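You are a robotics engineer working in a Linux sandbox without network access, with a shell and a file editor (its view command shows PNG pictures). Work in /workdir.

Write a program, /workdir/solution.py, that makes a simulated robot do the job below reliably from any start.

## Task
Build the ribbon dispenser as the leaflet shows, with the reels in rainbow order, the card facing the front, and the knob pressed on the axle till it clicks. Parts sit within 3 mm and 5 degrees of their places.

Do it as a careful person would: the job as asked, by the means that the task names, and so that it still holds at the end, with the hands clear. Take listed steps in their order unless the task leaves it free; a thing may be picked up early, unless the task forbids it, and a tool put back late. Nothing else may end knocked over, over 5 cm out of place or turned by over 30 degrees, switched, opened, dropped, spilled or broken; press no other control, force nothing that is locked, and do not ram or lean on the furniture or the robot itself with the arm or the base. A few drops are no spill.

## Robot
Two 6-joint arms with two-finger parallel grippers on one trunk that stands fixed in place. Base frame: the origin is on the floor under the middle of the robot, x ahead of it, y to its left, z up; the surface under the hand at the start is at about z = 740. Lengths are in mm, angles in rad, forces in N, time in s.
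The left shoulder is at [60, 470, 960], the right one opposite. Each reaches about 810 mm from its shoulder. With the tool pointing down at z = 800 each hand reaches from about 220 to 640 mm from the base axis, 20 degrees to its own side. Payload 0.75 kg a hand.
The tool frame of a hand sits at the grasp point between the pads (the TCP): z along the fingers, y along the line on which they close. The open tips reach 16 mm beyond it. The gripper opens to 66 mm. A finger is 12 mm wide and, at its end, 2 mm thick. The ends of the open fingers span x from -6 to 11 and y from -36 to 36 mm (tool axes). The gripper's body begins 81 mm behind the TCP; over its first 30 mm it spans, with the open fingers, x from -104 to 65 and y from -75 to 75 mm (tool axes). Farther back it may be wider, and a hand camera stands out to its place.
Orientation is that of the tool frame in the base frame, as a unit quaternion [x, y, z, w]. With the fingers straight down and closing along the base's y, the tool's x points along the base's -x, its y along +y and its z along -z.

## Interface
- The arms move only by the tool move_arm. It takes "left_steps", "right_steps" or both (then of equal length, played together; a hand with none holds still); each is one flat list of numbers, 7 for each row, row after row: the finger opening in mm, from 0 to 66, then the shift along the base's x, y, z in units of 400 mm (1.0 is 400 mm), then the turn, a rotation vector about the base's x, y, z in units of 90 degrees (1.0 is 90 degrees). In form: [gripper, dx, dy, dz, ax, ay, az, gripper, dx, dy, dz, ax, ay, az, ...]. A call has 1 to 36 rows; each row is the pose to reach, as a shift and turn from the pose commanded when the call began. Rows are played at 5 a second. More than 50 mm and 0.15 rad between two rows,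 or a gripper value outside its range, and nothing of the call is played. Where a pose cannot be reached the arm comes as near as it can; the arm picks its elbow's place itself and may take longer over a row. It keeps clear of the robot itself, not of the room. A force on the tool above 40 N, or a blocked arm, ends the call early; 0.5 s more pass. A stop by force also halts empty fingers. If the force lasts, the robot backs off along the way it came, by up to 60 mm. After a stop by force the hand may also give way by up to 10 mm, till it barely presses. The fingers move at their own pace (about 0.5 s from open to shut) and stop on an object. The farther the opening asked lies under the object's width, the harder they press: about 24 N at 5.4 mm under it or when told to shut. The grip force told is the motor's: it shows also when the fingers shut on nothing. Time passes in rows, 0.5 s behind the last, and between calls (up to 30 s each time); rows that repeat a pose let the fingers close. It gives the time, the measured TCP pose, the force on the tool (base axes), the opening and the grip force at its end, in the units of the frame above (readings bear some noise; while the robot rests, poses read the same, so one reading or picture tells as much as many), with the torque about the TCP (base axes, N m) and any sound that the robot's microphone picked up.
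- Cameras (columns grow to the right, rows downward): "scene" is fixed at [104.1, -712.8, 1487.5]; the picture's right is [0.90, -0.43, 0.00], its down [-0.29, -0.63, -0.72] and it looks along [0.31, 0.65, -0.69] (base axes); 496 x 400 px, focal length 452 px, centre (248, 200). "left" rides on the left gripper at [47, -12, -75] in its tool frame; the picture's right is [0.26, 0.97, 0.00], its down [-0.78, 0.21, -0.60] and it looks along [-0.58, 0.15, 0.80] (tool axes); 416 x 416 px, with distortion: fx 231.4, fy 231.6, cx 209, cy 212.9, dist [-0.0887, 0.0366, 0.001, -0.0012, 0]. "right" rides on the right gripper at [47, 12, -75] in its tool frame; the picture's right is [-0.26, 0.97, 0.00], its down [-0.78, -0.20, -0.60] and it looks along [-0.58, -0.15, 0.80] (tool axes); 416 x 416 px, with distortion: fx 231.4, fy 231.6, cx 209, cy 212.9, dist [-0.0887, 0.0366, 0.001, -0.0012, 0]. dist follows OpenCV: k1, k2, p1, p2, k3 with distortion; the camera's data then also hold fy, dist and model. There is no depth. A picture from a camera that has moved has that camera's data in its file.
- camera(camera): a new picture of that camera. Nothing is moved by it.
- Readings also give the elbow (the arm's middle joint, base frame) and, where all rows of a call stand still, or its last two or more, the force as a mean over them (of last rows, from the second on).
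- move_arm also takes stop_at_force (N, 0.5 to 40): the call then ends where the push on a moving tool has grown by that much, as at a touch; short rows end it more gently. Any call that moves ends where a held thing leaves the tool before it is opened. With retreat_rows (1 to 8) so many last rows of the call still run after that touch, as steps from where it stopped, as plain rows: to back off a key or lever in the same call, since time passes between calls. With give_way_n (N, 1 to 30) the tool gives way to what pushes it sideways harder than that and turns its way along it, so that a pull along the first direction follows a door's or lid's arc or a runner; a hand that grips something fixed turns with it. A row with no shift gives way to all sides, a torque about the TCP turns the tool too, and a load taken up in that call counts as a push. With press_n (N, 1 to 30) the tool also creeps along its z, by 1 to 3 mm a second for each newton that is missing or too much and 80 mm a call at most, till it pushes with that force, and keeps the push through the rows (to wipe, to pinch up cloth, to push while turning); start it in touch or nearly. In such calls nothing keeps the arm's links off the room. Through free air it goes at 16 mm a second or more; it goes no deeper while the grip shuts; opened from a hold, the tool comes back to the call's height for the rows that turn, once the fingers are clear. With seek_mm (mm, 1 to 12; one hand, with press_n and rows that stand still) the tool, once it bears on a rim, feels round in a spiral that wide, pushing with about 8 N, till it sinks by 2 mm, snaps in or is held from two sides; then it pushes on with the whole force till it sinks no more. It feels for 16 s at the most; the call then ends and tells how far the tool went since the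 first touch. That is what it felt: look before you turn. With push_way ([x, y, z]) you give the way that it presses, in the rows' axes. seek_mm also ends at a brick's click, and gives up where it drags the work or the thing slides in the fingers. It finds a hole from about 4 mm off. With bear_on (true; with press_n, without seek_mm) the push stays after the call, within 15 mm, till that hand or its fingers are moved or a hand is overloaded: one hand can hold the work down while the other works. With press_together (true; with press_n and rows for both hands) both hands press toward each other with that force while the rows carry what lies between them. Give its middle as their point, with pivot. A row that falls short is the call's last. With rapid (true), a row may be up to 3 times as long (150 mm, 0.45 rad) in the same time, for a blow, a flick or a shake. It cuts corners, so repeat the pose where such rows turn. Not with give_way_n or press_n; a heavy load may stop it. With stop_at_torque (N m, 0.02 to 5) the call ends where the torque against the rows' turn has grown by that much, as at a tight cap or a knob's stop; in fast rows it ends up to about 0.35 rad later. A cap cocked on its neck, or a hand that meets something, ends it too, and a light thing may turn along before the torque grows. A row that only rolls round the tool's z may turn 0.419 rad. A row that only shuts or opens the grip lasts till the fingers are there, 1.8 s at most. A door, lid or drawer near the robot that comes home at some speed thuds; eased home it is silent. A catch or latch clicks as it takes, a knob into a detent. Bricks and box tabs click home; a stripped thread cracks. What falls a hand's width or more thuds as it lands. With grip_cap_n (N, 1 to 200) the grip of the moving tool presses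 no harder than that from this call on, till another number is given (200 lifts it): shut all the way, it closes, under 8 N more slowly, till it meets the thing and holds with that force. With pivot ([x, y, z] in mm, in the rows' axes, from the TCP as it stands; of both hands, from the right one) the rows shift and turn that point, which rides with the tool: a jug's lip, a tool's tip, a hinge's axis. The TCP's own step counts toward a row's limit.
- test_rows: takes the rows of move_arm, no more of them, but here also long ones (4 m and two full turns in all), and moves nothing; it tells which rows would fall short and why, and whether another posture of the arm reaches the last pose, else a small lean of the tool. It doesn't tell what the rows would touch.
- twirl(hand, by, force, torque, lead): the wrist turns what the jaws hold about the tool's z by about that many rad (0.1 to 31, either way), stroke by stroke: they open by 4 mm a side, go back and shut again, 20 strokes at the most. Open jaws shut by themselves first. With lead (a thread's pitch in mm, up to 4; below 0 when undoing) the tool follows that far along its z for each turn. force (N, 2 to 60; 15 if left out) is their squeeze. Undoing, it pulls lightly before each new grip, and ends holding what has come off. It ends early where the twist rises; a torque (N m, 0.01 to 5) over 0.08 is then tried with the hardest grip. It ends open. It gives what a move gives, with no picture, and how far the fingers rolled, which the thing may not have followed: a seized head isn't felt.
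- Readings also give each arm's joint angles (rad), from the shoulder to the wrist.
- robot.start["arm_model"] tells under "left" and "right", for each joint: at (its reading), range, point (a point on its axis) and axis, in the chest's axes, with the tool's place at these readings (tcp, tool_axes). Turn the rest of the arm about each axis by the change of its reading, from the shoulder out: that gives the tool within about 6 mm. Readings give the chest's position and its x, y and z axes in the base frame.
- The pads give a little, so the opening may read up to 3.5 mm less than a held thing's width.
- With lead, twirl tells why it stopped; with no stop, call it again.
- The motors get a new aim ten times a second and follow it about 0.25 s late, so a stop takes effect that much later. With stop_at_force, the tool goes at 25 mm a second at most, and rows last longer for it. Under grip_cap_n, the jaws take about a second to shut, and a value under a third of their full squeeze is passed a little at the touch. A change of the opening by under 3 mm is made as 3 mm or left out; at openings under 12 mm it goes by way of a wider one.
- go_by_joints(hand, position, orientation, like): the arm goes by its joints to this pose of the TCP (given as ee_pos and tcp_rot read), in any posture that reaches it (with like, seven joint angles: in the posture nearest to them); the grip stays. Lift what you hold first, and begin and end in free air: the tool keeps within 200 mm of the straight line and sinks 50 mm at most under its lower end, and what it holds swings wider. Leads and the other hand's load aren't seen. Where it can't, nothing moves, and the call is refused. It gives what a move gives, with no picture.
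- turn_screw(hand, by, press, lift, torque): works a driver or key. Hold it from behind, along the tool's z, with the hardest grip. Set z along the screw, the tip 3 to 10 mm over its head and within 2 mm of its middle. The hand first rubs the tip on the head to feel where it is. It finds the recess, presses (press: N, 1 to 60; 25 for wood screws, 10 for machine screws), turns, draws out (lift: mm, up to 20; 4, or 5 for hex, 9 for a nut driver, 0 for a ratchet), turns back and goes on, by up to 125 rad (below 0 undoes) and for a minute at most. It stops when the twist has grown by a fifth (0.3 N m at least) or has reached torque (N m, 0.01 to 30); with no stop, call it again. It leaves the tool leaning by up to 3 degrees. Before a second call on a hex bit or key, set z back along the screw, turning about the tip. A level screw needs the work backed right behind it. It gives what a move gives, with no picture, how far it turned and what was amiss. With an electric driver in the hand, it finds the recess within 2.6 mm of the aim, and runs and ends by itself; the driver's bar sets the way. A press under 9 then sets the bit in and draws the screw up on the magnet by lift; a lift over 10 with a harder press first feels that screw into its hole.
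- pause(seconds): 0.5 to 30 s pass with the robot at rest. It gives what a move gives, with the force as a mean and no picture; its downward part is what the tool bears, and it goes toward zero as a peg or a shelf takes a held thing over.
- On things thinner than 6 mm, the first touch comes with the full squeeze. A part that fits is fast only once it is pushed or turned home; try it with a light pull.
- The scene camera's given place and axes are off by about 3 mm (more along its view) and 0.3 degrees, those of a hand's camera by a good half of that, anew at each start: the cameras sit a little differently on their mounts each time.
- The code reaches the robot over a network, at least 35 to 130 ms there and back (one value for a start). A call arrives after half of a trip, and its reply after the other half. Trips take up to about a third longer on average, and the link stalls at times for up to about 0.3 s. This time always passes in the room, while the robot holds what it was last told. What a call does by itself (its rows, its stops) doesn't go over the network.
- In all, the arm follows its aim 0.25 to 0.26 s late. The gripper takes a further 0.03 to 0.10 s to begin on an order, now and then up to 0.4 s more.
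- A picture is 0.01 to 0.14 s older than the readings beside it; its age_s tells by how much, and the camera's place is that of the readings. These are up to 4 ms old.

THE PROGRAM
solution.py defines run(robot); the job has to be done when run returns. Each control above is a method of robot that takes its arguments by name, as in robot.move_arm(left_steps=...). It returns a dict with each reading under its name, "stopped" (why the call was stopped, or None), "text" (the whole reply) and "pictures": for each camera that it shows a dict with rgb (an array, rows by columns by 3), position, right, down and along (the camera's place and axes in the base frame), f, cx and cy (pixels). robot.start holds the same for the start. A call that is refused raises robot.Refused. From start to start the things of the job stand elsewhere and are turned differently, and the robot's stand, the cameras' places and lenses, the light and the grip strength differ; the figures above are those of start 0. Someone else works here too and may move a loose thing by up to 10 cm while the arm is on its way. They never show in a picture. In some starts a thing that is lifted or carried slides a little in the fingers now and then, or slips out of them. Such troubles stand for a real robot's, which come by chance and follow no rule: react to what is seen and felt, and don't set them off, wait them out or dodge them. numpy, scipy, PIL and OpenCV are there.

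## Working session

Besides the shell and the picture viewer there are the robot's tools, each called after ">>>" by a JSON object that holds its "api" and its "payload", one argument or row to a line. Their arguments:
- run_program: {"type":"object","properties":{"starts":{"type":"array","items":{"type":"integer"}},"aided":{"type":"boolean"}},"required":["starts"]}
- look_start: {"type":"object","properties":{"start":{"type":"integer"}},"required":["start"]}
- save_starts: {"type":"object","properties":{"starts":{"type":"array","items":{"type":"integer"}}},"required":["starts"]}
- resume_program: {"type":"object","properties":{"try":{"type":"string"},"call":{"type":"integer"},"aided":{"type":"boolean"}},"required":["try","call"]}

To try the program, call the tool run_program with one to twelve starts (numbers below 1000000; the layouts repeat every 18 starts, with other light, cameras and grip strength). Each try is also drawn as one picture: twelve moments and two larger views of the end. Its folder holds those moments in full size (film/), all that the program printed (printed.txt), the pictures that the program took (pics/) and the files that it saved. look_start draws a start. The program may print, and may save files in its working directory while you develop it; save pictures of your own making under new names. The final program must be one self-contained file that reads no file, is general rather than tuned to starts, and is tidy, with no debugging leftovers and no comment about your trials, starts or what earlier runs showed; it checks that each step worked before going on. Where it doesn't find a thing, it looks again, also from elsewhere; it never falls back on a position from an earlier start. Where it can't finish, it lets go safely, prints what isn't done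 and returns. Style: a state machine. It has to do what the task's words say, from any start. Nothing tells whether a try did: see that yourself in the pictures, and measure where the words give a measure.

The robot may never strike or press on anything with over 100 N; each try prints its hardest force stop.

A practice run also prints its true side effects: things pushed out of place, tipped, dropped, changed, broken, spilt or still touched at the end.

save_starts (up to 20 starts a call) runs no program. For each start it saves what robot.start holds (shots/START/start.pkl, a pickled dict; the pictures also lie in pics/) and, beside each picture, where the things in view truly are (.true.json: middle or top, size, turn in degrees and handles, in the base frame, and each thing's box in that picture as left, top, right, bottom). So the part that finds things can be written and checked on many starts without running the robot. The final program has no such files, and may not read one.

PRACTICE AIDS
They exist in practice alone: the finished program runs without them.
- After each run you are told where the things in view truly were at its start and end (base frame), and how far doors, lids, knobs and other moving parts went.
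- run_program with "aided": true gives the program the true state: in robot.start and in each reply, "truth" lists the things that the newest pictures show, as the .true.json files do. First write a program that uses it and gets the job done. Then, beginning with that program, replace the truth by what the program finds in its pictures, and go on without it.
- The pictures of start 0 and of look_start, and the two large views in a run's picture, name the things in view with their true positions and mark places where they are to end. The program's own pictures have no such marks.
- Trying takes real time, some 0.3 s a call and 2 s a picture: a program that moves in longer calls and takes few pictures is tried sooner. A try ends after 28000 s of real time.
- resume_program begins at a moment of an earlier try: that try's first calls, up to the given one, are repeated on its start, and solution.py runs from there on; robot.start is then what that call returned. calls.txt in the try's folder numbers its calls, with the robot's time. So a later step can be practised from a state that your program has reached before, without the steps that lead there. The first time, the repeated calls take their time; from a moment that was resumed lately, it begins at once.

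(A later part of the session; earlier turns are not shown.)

View /workdir/tmp/m.png

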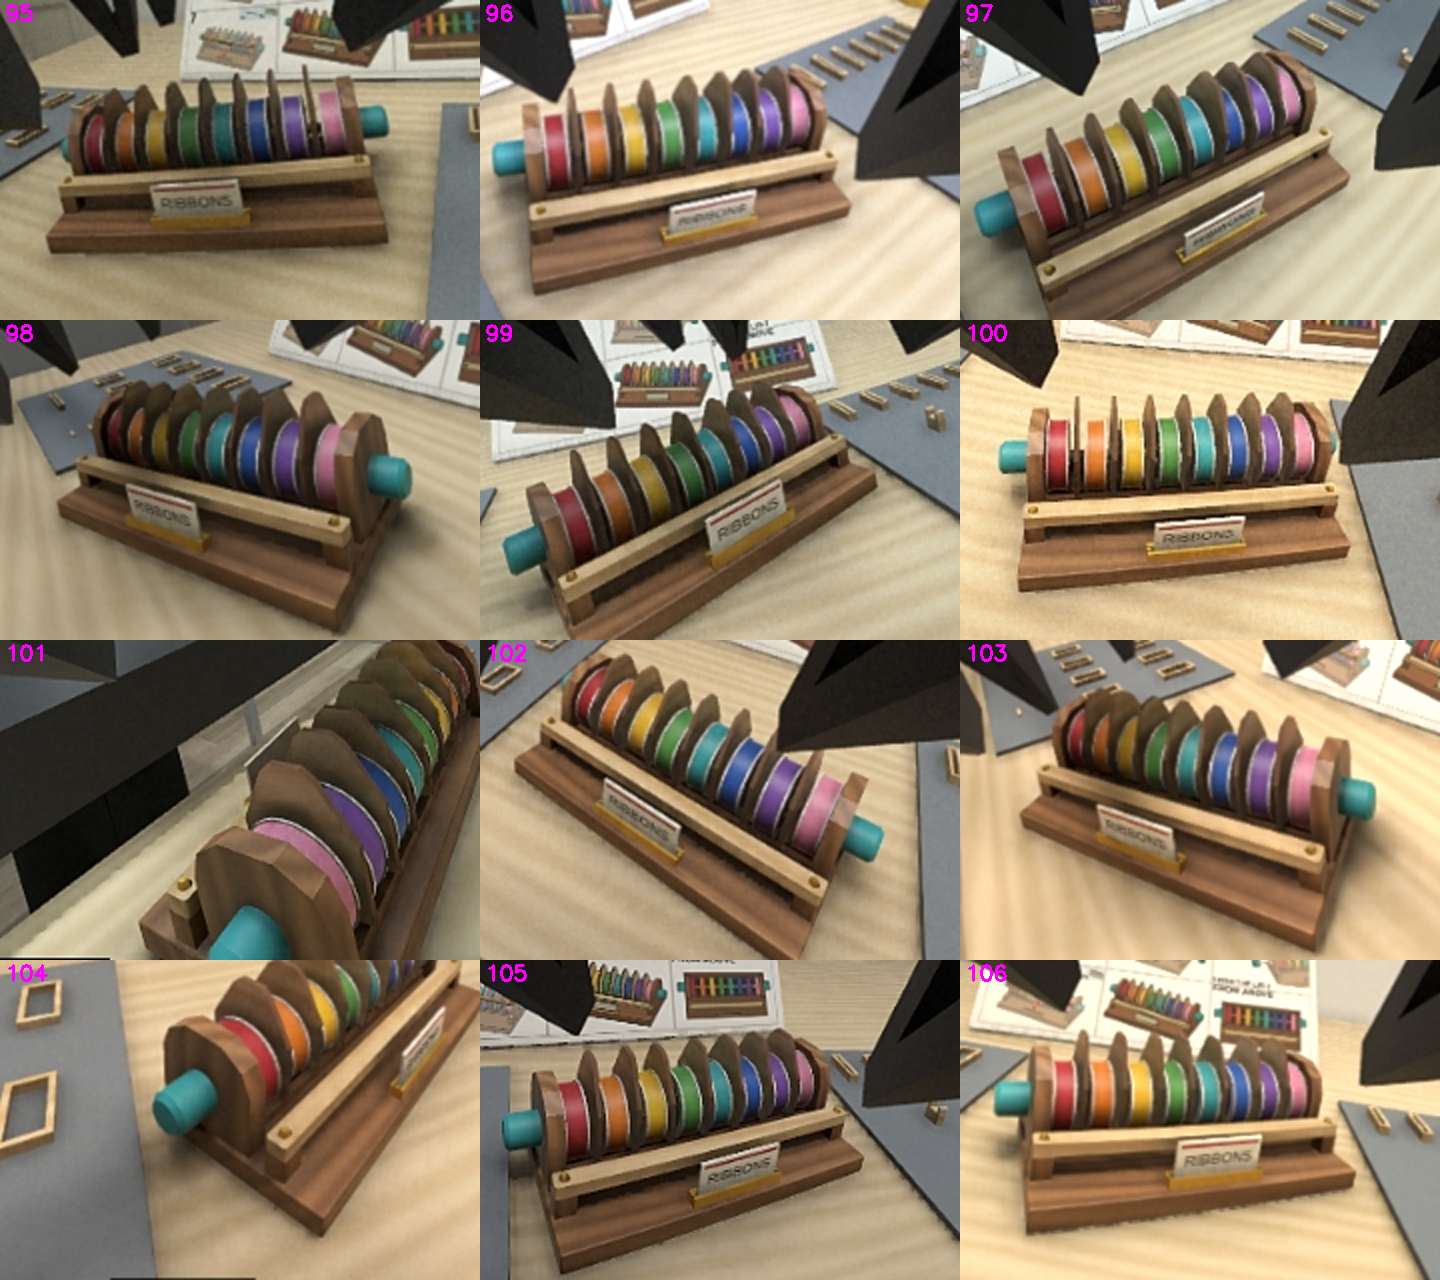

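```bash
cd /workdir; cat > t72.py <<'E'
import numpy as np
D={83:((312,5,-91),[(334,80,0),(334,54,0),(333,30,0),(333,2,1),(333,-23,1),(333,-45,0),(332,-70,0)]),
84:((439,89,-103),[(477,157,0),(472,133,0),(466,108,0),(460,84,0),(455,62,1),(449,35,0),(443,11,0)]),
86:((387,-94,-61),[(369,-16,1),(381,-40,0),(394,-62,0),(406,-84,0),(417,-105,0),(430,-128,0),(441,-150,0)]),
89:((450,-94,-101),[(485,-25,0),(480,-49,0),(475,-74,0),(470,-100,1),(465,-125,1),(460,-147,0),(456,-172,0)]),
91:((435,-92,-106),[(475,-26,0),(468,-50,0),(461,-74,0),(455,-100,1),(448,-124,1),(441,-146,0),(434,-170,0)]),
92:((410,-102,-65),[(397,-25,0),(408,-48,0),(417,-68,1),(430,-95,1),(441,-118,1),(451,-138,0),(461,-161,0)]),
96:((453,-19,-109),[(497,45,0),(489,21,0),(481,-3,0),(472,-28,1),(464,-52,1),(456,-73,0),(448,-97,0)]),
97:((409,-51,-101),[(445,19,0),(440,-5,0),(435,-30,0),(430,-55,0),(425,-81,1),(420,-104,0),(415,-128,0)]),
98:((395,-94,-63),[(380,-18,0),(391,-40,0),(403,-62,0),(415,-86,1),(427,-108,1),(437,-129,0),(448,-151,0)]),
99:((404,-60,-71),[(399,18,0),(407,-6,0),(415,-29,0),(424,-53,0),(433,-78,1),(440,-100,0),(448,-123,0)]),
101:((302,20,-83),[(314,97,0),(317,73,0),(320,47,0),(323,21,1),(326,-4,1),(329,-27,0),(332,-52,0)]),
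104:((400,-102,-63),[(385,-26,0),(396,-49,0),(407,-71,0),(420,-95,1),(431,-117,1),(442,-137,0),(453,-160,0)]),
105:((539,-19,-82),[(549,58,0),(553,33,0),(556,11,1),(560,-16,0),(564,-41,0),(567,-66,0),(571,-90,0)]),
106:((431,16,-66),[(420,93,0),(430,70,0),(441,47,0),(450,26,1),(460,4,1),(471,-21,0),(481,-44,0)])}
L=[];Yv=[]
for s,((x,y,a),d) in D.items():
    d=np.array(d,float);a=np.radians(a);u=np.array([np.cos(a),np.sin(a)]);v=np.array([-u[1],u[0]])
    k=np.arange(-3,4);e=(d[:,:2]-(x,y))@u-25*k;f=(d[:,:2]-(x,y))@v-21;m=d[:,2]>0
    e-=e[~m].mean(); f-=np.polyval(np.polyfit(k[~m],f[~m],1),k);L+=list(abs(e[m]));Yv+=list(f[m])
    print(s,np.round(e,1),np.round(f[m],1))
print(np.mean(L),np.std(L),np.max(L),len(L),np.mean(Yv))
E
python3 t72.py; python3 - <<'E'
import re
L=[l.split() for l in open('/workdir/runs/059_start98/calls.txt')]
print([ (l[0],l[1]) for l in L if l[3]=='go_by_joints'][:40])
E
sed -n 1,128p dev.py | cut -c1-210
```

```text
83 [-0.2  0.8 -0.2  2.8  2.8 -0.2 -0.2] [-0.1  0.2]
84 [ 0.  -0.5  0.3 -0.  -2.4  0.2 -0.1] [-0.1]
86 [-2.1 -0.2  0.3  0.4 -0.9  0.5  0.1] [0.4]
89 [ 0.2 -0.3  0.2  1.7  2.2 -0.2  0.1] [0.1 0.1]
91 [ 0.1  0.1  0.1  1.8  1.8 -0.2 -0.2] [1.1 0.9]
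92 [-0.3  0.2 -2.8  2.1  2.6 -0.   0. ] [-0.4 -0.2 -0. ]
96 [-0.2  0.1  0.4  2.   2.3 -0.3  0. ] [0.1 0.4]
97 [-0.1 -0.6 -0.1  0.4  1.9  0.4 -0.1] [0.3]
98 [ 0.3 -0.1 -0.   1.8  1.8  0.1 -0.3] [0.1 0.8]
99 [ 0.1  0.4 -0.3  0.4  1.9  0.  -0.6] [0.6]
101 [ 0.1 -0.7  0.5  1.6  1.8 -0.   0.2] [-0.2 -0.2]
104 [-0.1  0.4 -0.   2.2  1.8 -0.3  0.1] [ 0.1 -0.1]
105 [-0.   0.3 -2.5 -0.2  0.1  0.3 -0.4] [-0.1]
106 [-0.1 -0.   0.5 -1.7 -2.5 -0.2 -0.1] [0.1 0.2]
2.126455639078854 0.38137383585447154 2.834768382239817 24 0.17023937895283534
[('2', '4.0'), ('4', '6.8'), ('9', '16.4'), ('14', '23.5'), ('34', '61.6'), ('55', '103.0'), ('86', '140.5'), ('138', '201.4'), ('193', '264.4'), ('249', '328.8'), ('307', '394.9'), ('329', '423.9'), ('331', '425.7'), ('336', '435.8'), ('341', '442.7'), ('346', '448.4'), ('410', '538.6'), ('467', '603.9'), ('523', '667.6'), ('574', '726.6'), ('639', '807.4'), ('698', '878.7'), ('758', '951.3'), ('816', '1023.1'), ('877', '1097.8'), ('935', '1167.4'), ('1031', '1282.6'), ('1157', '1404.1'), ('1186', '1440.7'), ('1245', '1511.9'), ('1250', '1523.2'), ('1306', '1588.1'), ('1397', '1689.7'), ('1399', '1695.1')]


# ================================================================ DEV ONLY
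import os, sys, time, pickle, types, traceback
np.set_printoptions(suppress=True, linewidth=220, precision=1)
_mod = types.ModuleType('sol'); sys.modules['sol'] = _mod
for _k, _v in list(globals().items()):
    if isinstance(_v, type) and _v.__module__ == __name__ or _k in ('Edges', 'Fit', 'Grip'):
        _v.__module__ = 'sol'; setattr(_mod, _k, _v)
_SHAPES = {k: v for k, v in globals().items() if isinstance(v, (Shape, Kind))}
class DEV:
    calls = 0; log = None; rec = []; n = 0; t = 0; truth = {}; overlay = True
def log(*a):
    if DEV.log is None: DEV.log = open('log.txt', 'w')
    print('[%d]' % DEV.calls, *a, file=DEV.log, flush=True)
def show(T):
    return '%s r%s' % (np.round(T[:3, 3], 1), np.round(rotation_vector(T) / DEG, 1))
def showd(d):
    return '%s r%s' % (np.round(d[3:], 1), np.round(d[:3] / DEG, 1))
class Spy:
    def __init__(s, robot):
        s.r = robot; s.start = robot.start; s.Refused = robot.Refused
    def __getattr__(s, name):
        def call(**k):
            DEV.calls += 1
            r = getattr(s.r, name)(**k)
            q = dict(r); q['pictures'] = {c: {a: b for a, b in p.items() if a != 'rgb'} for c, p in r.get('pictures', {}).items()}
            DEV.rec.append((DEV.calls, name, k, q)); DEV.t = r.get('t', DEV.t)
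            for th in r.get('truth') or []: DEV.truth.setdefault(th['name'], {})[0] = th
            extra = [l for l in r['text'].split('\n') if not l.startswith(('t:', 'left_', 'right_', 'chest', 'left joints', 'right joints', 'stops so far'))]
            if name != 'camera' and (extra or r['stopped']): log('REPLY', name, (r['stopped'] or '')[:100], '|', ' / '.join(l for l in extra if not l.startswith('stopped'))[:400])
            return r
        return call
class _P(pickle.Pickler):
    def persistent_id(s, o):
        if isinstance(o, Spy): return 'robot'
        if isinstance(o, (Shape, Kind)): return [k for k, v in _SHAPES.items() if v is o][0]
class _U(pickle.Unpickler):
    def persistent_load(s, k): return DEV.robot if k == 'robot' else _SHAPES[k]
def checkpoint(job, tag):
    os.makedirs('ck', exist_ok=True)
    with open('ck/%d.pkl' % DEV.calls, 'wb') as f: _P(f).dump(job)
    log('=====', tag, 't=%.0f' % DEV.t, 'real %.0f' % (time.time() - DEV.t0))
def overlay(picture, members, others, T, tag):
    if not DEV.overlay: return
    os.makedirs('ov', exist_ok=True); S = 2
    im = cv2.resize((255 * (picture.image / 255) ** 0.7).astype(np.uint8), None, fx=S, fy=S, interpolation=cv2.INTER_CUBIC)
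    e = picture.visible(members, T, others)
    if len(e.points):
        off, st, w, J = picture.measure(e, T, 2)
        for p, ok in zip(picture.project(apply(T, e.points)), (np.abs(off) < 1) & (st > 1)):
            cv2.circle(im, tuple(int(v) for v in np.rint(((p + .5) * S - .5) * 8)), 8, (0, 255, 0) if ok else (255, 0, 0), -1, 16, 3)
    DEV.n += 1
    cv2.imwrite('ov/%04d_%d_%s.jpg' % (DEV.calls, DEV.n, tag.replace(' ', '')), im[::-1, ::-1, ::-1], [1, 88])
_match = match
def match(picture, members, others, prior, cov, least):
    t = time.time(); fit = _match(picture, members, others, prior, cov, least)
    tag = [k for k, v in _SHAPES.items() if v is members[0][0]][0]
    log('  fit', tag, 'score %.2f n %d' % (fit.score, fit.count), 'moved', showd(difference(prior, fit.pose)), 'sd', showd(np.sqrt(np.diag(fit.cov))), '%.2fs' % (time.time() - t))
    overlay(picture, members, others, fit.pose, tag)
    return fit
_search = Scene.search
def _s(self, arm, picture, name):
    t = time.time(); ok = _search(self, arm, picture, name); T = self.survey.place(name)
    log('  search', arm.name, name, ok, np.r_[T[:3, 3], yaw_of(T) / DEG], '%.2fs' % (time.time() - t))
    parts, members = self.group(name)
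    overlay(picture, members, self.obstacles(arm.camera, parts, name), inv(arm.camera) @ T, 'search' + name)
    return ok
Scene.search = _s
_hunt = Scene.hunt
def _h(self, part, shots, spot):
    global match
    t = time.time(); keep, match = match, _match
    if DEV.overlay:
        with open('hunt_%d.pkl' % DEV.calls, 'wb') as f: _P(f).dump((self, part, shots, spot))
    ok = _hunt(self, part, shots, spot); match = keep
    log('  hunt', ok, spot, '%.1fs' % (time.time() - t))
    for camera, picture in shots: overlay(picture, [(part.shape, np.eye(4))], self.obstacles(camera, [part]), inv(camera) @ part.at, 'hunt')
    return ok
Scene.hunt = _h
Part.grip = None
_play = Rig.play
def _pl(self, paths, **o):
    r = _play(self, paths, **o); DEV.rec[-1][3]['_cmd'] = {a.name: a.command for a in self.arms}
    return r
Rig.play = _pl
_glide = Arm.glide
def _g(self, goal, *a, **k):
    h = self.hand; r = _glide(self, goal, *a, **k); rep = self.rig.reply
    log('  glide', self.name, 'by', offset(h, goal)[3:], 'err', showd(offset(goal, self.hand)), 'lead', offset(self.reading, self.command)[3:], 'F', np.array(rep[self.name + '_wrist_force']), 'w', self.width)
    return r
Arm.glide = _g
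_travel = Arm.travel
def _t(self, goal, *a, **k):
    r = _travel(self, goal, *a, **k)
    log('  travel', self.name, goal[:3, 3], 'margin %d' % margin(self.side, goal), 'err', showd(offset(goal, self.hand)))
    return r
Arm.travel = _t
_grip = Arm.grip
def _gr(self, opening, *a, **k):
    h = self.hand; r = _grip(self, opening, *a, **k)
    log('  grip', self.name, opening, '->', self.width, self.rig.reply[self.name + '_finger_force'], 'hand moved', showd(offset(h, self.hand)))
    return r
Arm.grip = _gr
_enter = Job.enter
def _e(self, state):
    self.dev_state = state.__name__; checkpoint(self, state.__name__ + ' ' + (self.todo[0].name if getattr(self, 'todo', None) else ''))
    if STOP and STOP(self, state.__name__): log('STOP'); return None
    return _enter(self, state)
Job.enter = _e
def run(robot):
    DEV.t0 = time.time(); DEV.robot = robot = Spy(robot)
    try:
        if isinstance(RESUME, list):
            globals()['RESUME'] = min(RESUME, key=lambda p: abs([float(l.split('t=')[1].split()[0]) for l in open(p.split('/ck/')[0] + '/log.txt') if l.startswith('[%s] =====' % os.path.basename(p)[:-4])][0] - 
        if RESUME:
            DEV.calls = int(os.path.basename(RESUME)[:-4])
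            job = _U(open(RESUME, 'rb')).load(); state = getattr(job, FIRST or job.dev_state)
        else:
            job = Job(robot); state = job.look_around
        DEV.job = job
        job.run(state)
        if AFTER: AFTER(job)
    except Exception:
        print(traceback.format_exc()[-400:]); log(traceback.format_exc())
    finally:
        pickle.dump(DEV.rec, open('rec.pkl', 'wb'))
        print('calls', DEV.calls, 'sim %.0f s, real %.0f s' % (DEV.t, time.time() - DEV.t0))
```

View /workdir/runs/059_start98/film.png

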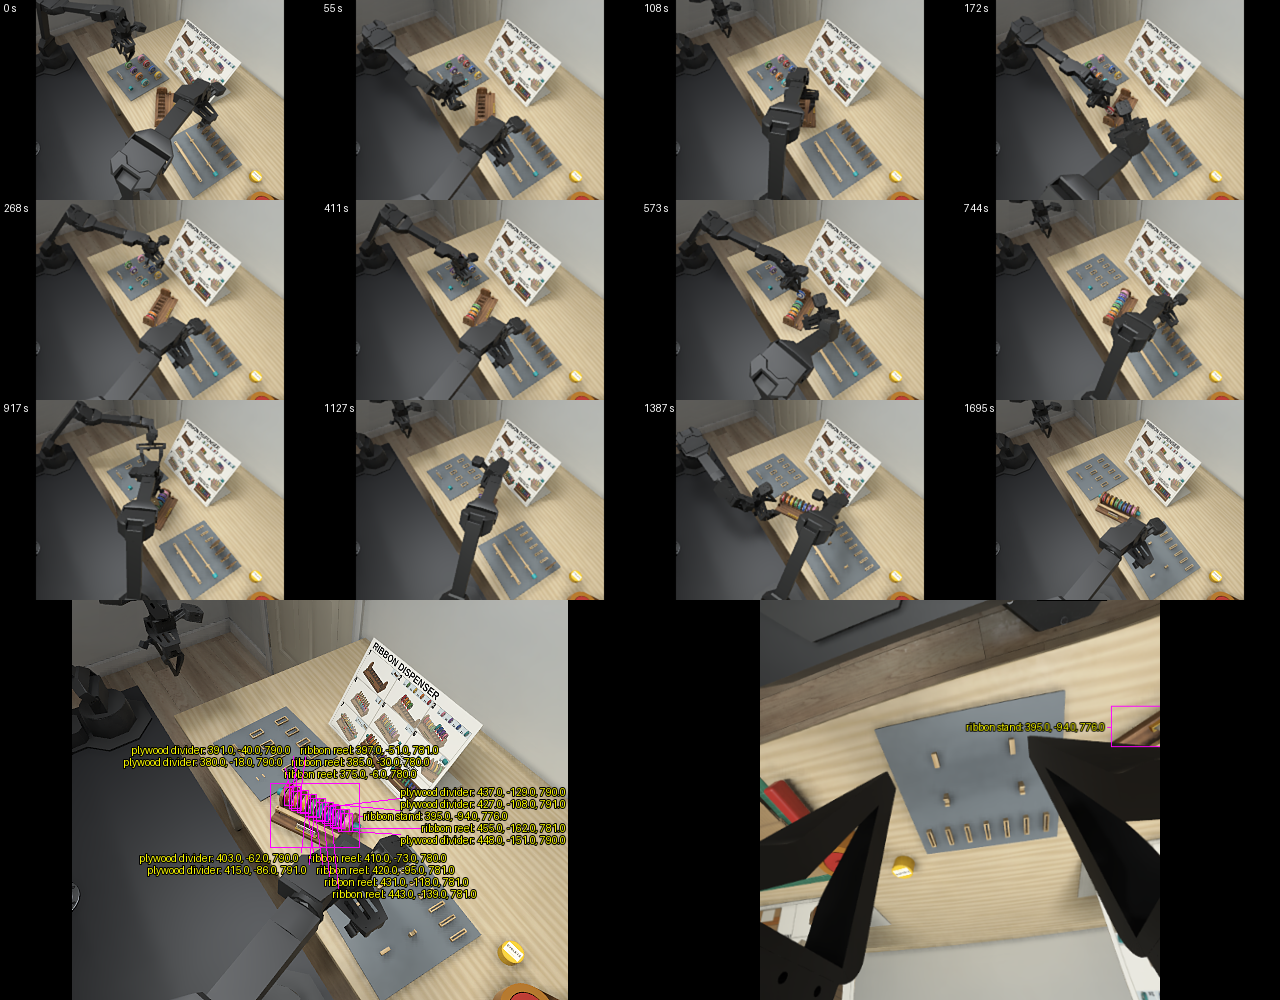

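```bash
cd /workdir; sed -n 318,352p runs/059_start98/calls.txt | tr '\n' ';'; echo; ls runs/059_start98/pics/*.png | sed 's/.*\///' | sort -n | awk -F_ '$1>322 && $1<385' | tr '\n' ' '; echo; grep "=====" runs/057_start89/log.txt | tail -14; ls runs/057_start89/pics/*.png | sed 's/.*\///' | sort -n | tail -42 | tr '\n' ' '; cat mont.py
```

```text
318 407.2 s move_arm;319 408.2 s move_arm;320 409.2 s move_arm;321 410.8 s move_arm;322 412.2 s move_arm;323 413.7 s move_arm;324 415.1 s move_arm;325 416.5 s move_arm;326 417.7 s move_arm;327 419.5 s move_arm;328 423.1 s move_arm;329 423.9 s go_by_joints;330 424.9 s move_arm;331 425.7 s go_by_joints;332 429.7 s move_arm;333 430.8 s pause;334 430.9 s camera;335 435.0 s move_arm;336 435.8 s go_by_joints;337 438.2 s move_arm;338 439.3 s pause;339 439.4 s camera;340 441.9 s move_arm;341 442.7 s go_by_joints;342 444.5 s move_arm;343 445.6 s pause;344 445.7 s camera;345 447.6 s move_arm;346 448.4 s go_by_joints;347 451.4 s move_arm;348 452.5 s pause;349 452.6 s camera;350 456.6 s move_arm;351 457.6 s pause;352 457.7 s camera;
327_left.png 328_right.png 344_right.png 349_left.png 352_left.png 374_left.png 380_left.png 
[1275] ===== choose guide bar t=1506 real 1082
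[1275] ===== take guide bar t=1506 real 1082
[1296] ===== choose guide bar t=1533 real 1094
[1296] ===== put guide bar t=1533 real 1094
[1325] ===== let_go guide bar t=1562 real 1117
[1329] ===== confirm guide bar t=1568 real 1121
[1331] ===== choose card t=1570 real 1122
[1331] ===== take card t=1570 real 1122
[1352] ===== choose card t=1596 real 1133
[1352] ===== put card t=1596 real 1133
[1380] ===== let_go card t=1624 real 1156
[1384] ===== confirm card t=1630 real 1160
[1397] ===== choose  t=1648 real 1168
[1397] ===== finish  t=1648 real 1168
1252_left.png 1265_left.png 1268_left.png 1271_right.png 1272_left.png 1273_right.png 1279_right.png 1282_right.png 1292_left.png 1293_right.png 1300_left.png 1301_right.png 1329_right.png 1334_left.png 1337_left.png 1343_right.png 1346_right.png 1359_right.png 1362_right.png 1365_left.png 1366_right.png 1367_left.png 1372_right.png 1373_left.png 1379_right.png 1380_left.png 1394_left.png 1399_left.png 1402_left.png 1416_left.png 1419_left.png 1422_right.png 1423_left.png 1424_right.png 1430_left.png 1431_right.png 1436_left.png 1437_right.png 1450_right.png 1455_left.png 1458_left.png 1461_left.png import sys, numpy as np, cv2, glob
from PIL import Image
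def mont(files,out,cols=3,scale=1.5,rot=False):
    ims=[]
    for f in files:
        im=np.array(Image.open(f).convert('RGB'))
        if rot: im=im[::-1,::-1].copy()
        im=cv2.resize(im,None,fx=scale,fy=scale,interpolation=cv2.INTER_CUBIC)
        cv2.putText(im,f.split('/')[-1][:-4],(5,18),0,0.6,(255,0,255),2)
        ims.append(im)
    h=max(i.shape[0] for i in ims); w=max(i.shape[1] for i in ims)
    rows=-(-len(ims)//cols)
    M=np.zeros((rows*h,cols*w,3),np.uint8)
    for k,im in enumerate(ims): M[k//cols*h:k//cols*h+im.shape[0],k%cols*w:k%cols*w+im.shape[1]]=im
    Image.fromarray(M).save(out)
if __name__=='__main__':
    mont(sys.argv[5:],sys.argv[1],int(sys.argv[2]),float(sys.argv[3]),sys.argv[4]=='r')
```

```bash
cd /workdir; ls runs/059_start98/pics/*.png | sed 's/.*\///' | sort -n | awk -F_ '$1>300 && $1<440' | tr '\n' ' '; P=runs/059_start98/pics; python3 mont.py tmp/m.png 3 1 r $P/327_left.png $P/349_left.png $P/352_left.png $P/374_left.png $P/380_left.png $P/344_right.png; P=runs/057_start89/pics; python3 mont.py tmp/m2.png 3 1.1 r $P/1367_left.png $P/1380_left.png $P/1379_right.png $P/1394_left.png $P/1422_right.png $P/1461_left.png
```

```text
305_left.png 308_left.png 311_right.png 312_left.png 313_right.png 319_left.png 320_right.png 327_left.png 328_right.png 344_right.png 349_left.png 352_left.png 374_left.png 380_left.png 385_right.png 390_left.png 393_left.png 397_left.png 400_left.png 403_left.png 417_left.png 420_left.png 423_right.png 424_left.png 425_right.png 431_left.png 432_right.png 438_left.png 439_right.png 
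```

View /workdir/tmp/m.png

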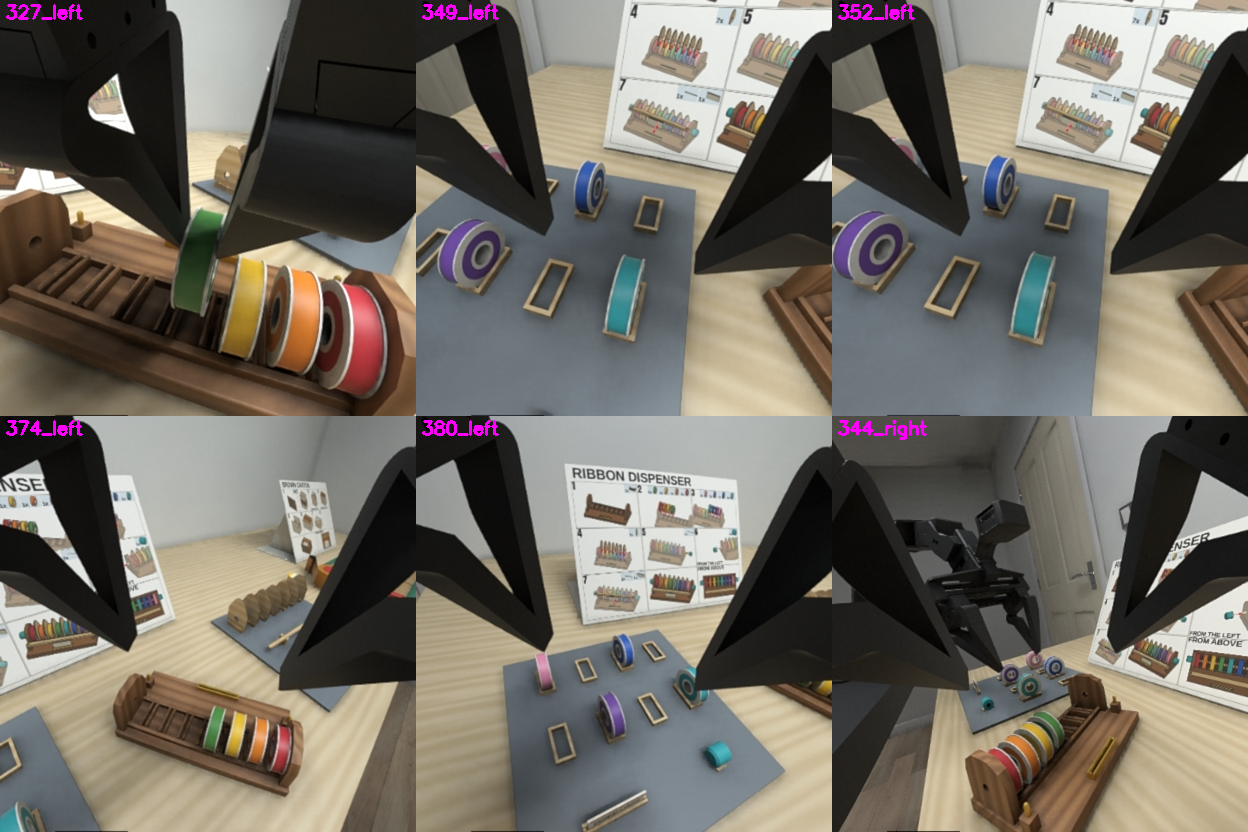

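View /workdir/tmp/m2.png

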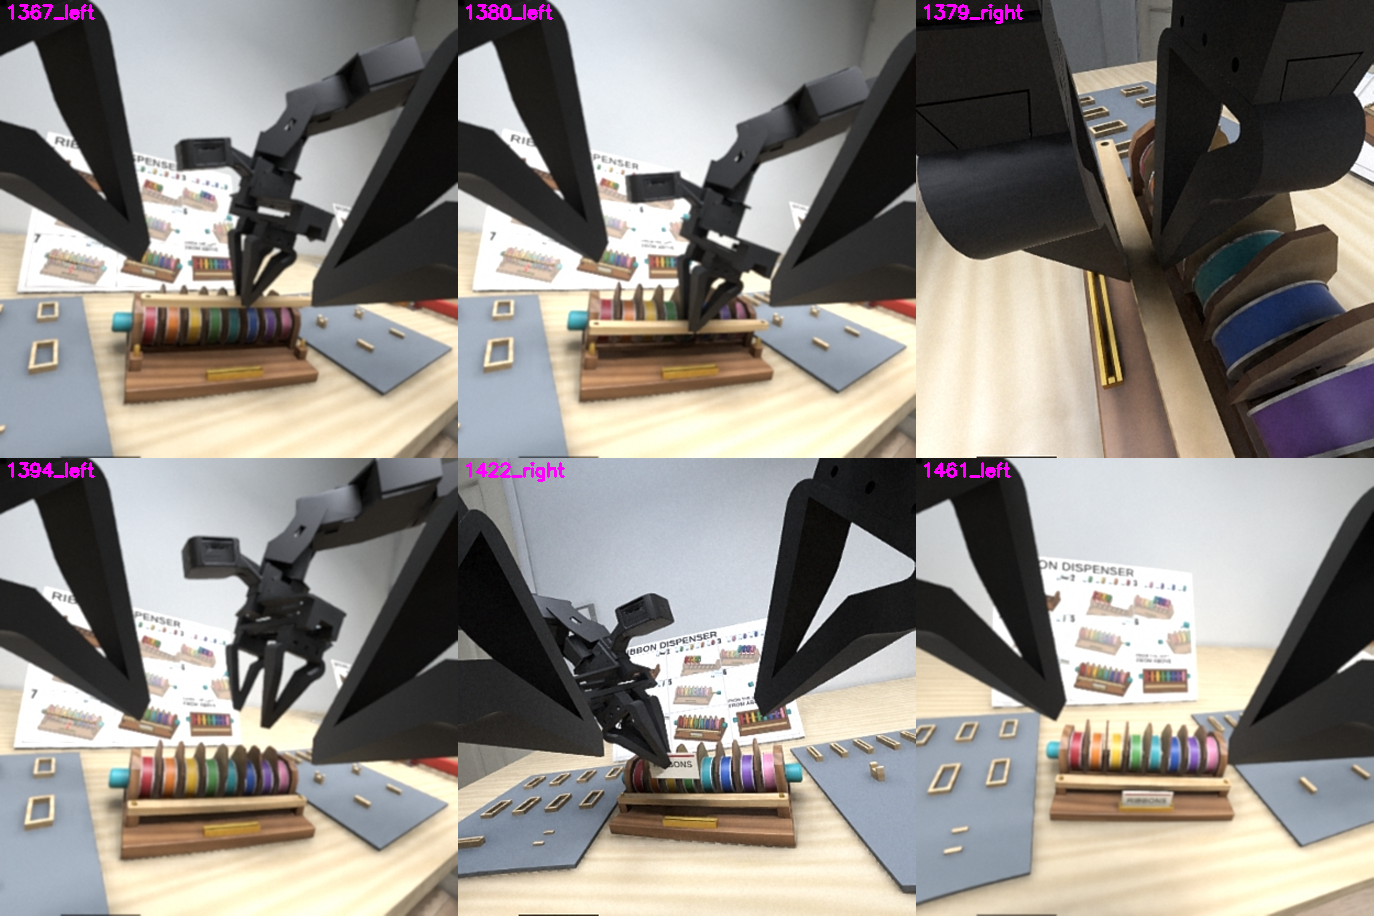

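```bash
cd /workdir; cat > solution.py <<'E'
def run(robot):
    s = robot.start
    print(s.get('stopped'), '|', s.get('heard'), '|', s['left_grip_width'], s['left_ee_pos'])
E
```

```text
(no output)
```

>>> {"api": "resume_program", "payload": {
  "try": "059_start98",
  "call": 326
}}

```text
start 98: the program ran to its end; ended at 418 s after 0 calls; force stops 0; side effects: none; picture: runs/060_start98/film.png
truly, at the start (base frame, mm): ribbon stand middle [437.0, -110.0, 776.0], turned 54.0 degrees; ribbon reel middle [523.0, 221.0, 772.0], turned -177.0 degrees; ribbon reel middle [432.0, 156.0, 772.0], turned -177.0 degrees; ribbon reel middle [530.0, 101.0, 772.0], turned -177.0 degrees; ribbon reel middle [425.0, 275.0, 772.0], turned -177.0 degrees; ribbon reel middle [435.0, 96.0, 772.0], turned -177.0 degrees; ribbon reel middle [526.0, 161.0, 772.0], turned -177.0 degrees; ribbon reel middle [428.0, 216.0, 772.0], turned -177.0 degrees; ribbon reel middle [519.0, 281.0, 772.0], turned -177.0 degrees; plywood divider middle [529.0, -300.0, 782.0], turned -4.0 degrees; plywood divider middle [527.0, -338.0, 782.0], turned -4.0 degrees; plywood divider middle [524.0, -376.0, 782.0], turned -4.0 degrees; plywood divider middle [521.0, -414.0, 782.0], turned -4.0 degrees; plywood divider middle [519.0, -451.0, 782.0], turned -4.0 degrees; plywood divider middle [516.0, -489.0, 782.0], turned -4.0 degrees; plywood divider middle [514.0, -527.0, 782.0], turned -4.0 degrees
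truly, at the end (base frame, mm): ribbon stand middle [412.0, -105.0, 776.0], turned 29.0 degrees; ribbon reel middle [325.0, -129.0, 780.0], turned -61.0 degrees; ribbon reel middle [348.0, -118.0, 780.0], turned -60.0 degrees; ribbon reel middle [369.0, -105.0, 780.0], turned -60.0 degrees; ribbon reel middle [391.0, -92.0, 781.0], turned -60.0 degrees; ribbon reel middle [433.0, 97.0, 772.0], turned -176.0 degrees; ribbon reel middle [526.0, 163.0, 772.0], turned -177.0 degrees; ribbon reel middle [428.0, 217.0, 772.0], turned -177.0 degrees; ribbon reel middle [518.0, 282.0, 773.0], turned -177.0 degrees; plywood divider middle [529.0, -300.0, 782.0], turned -4.0 degrees; plywood divider middle [527.0, -338.0, 782.0], turned -4.0 degrees; plywood divider middle [524.0, -376.0, 782.0], turned -4.0 degrees; plywood divider middle [521.0, -414.0, 782.0], turned -4.0 degrees; plywood divider middle [519.0, -451.0, 782.0], turned -4.0 degrees; plywood divider middle [516.0, -489.0, 782.0], turned -4.0 degrees; plywood divider middle [514.0, -527.0, 782.0], turned -4.0 degrees
None | None | 5.9 [432.6, 92.4, 848.8]
```

```bash
cd /workdir; cp solution_final_059.py solution.py; md5sum solution.py
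```

```text
409ae9f71d124aba5a6815f7e846ac0d  solution.py
```

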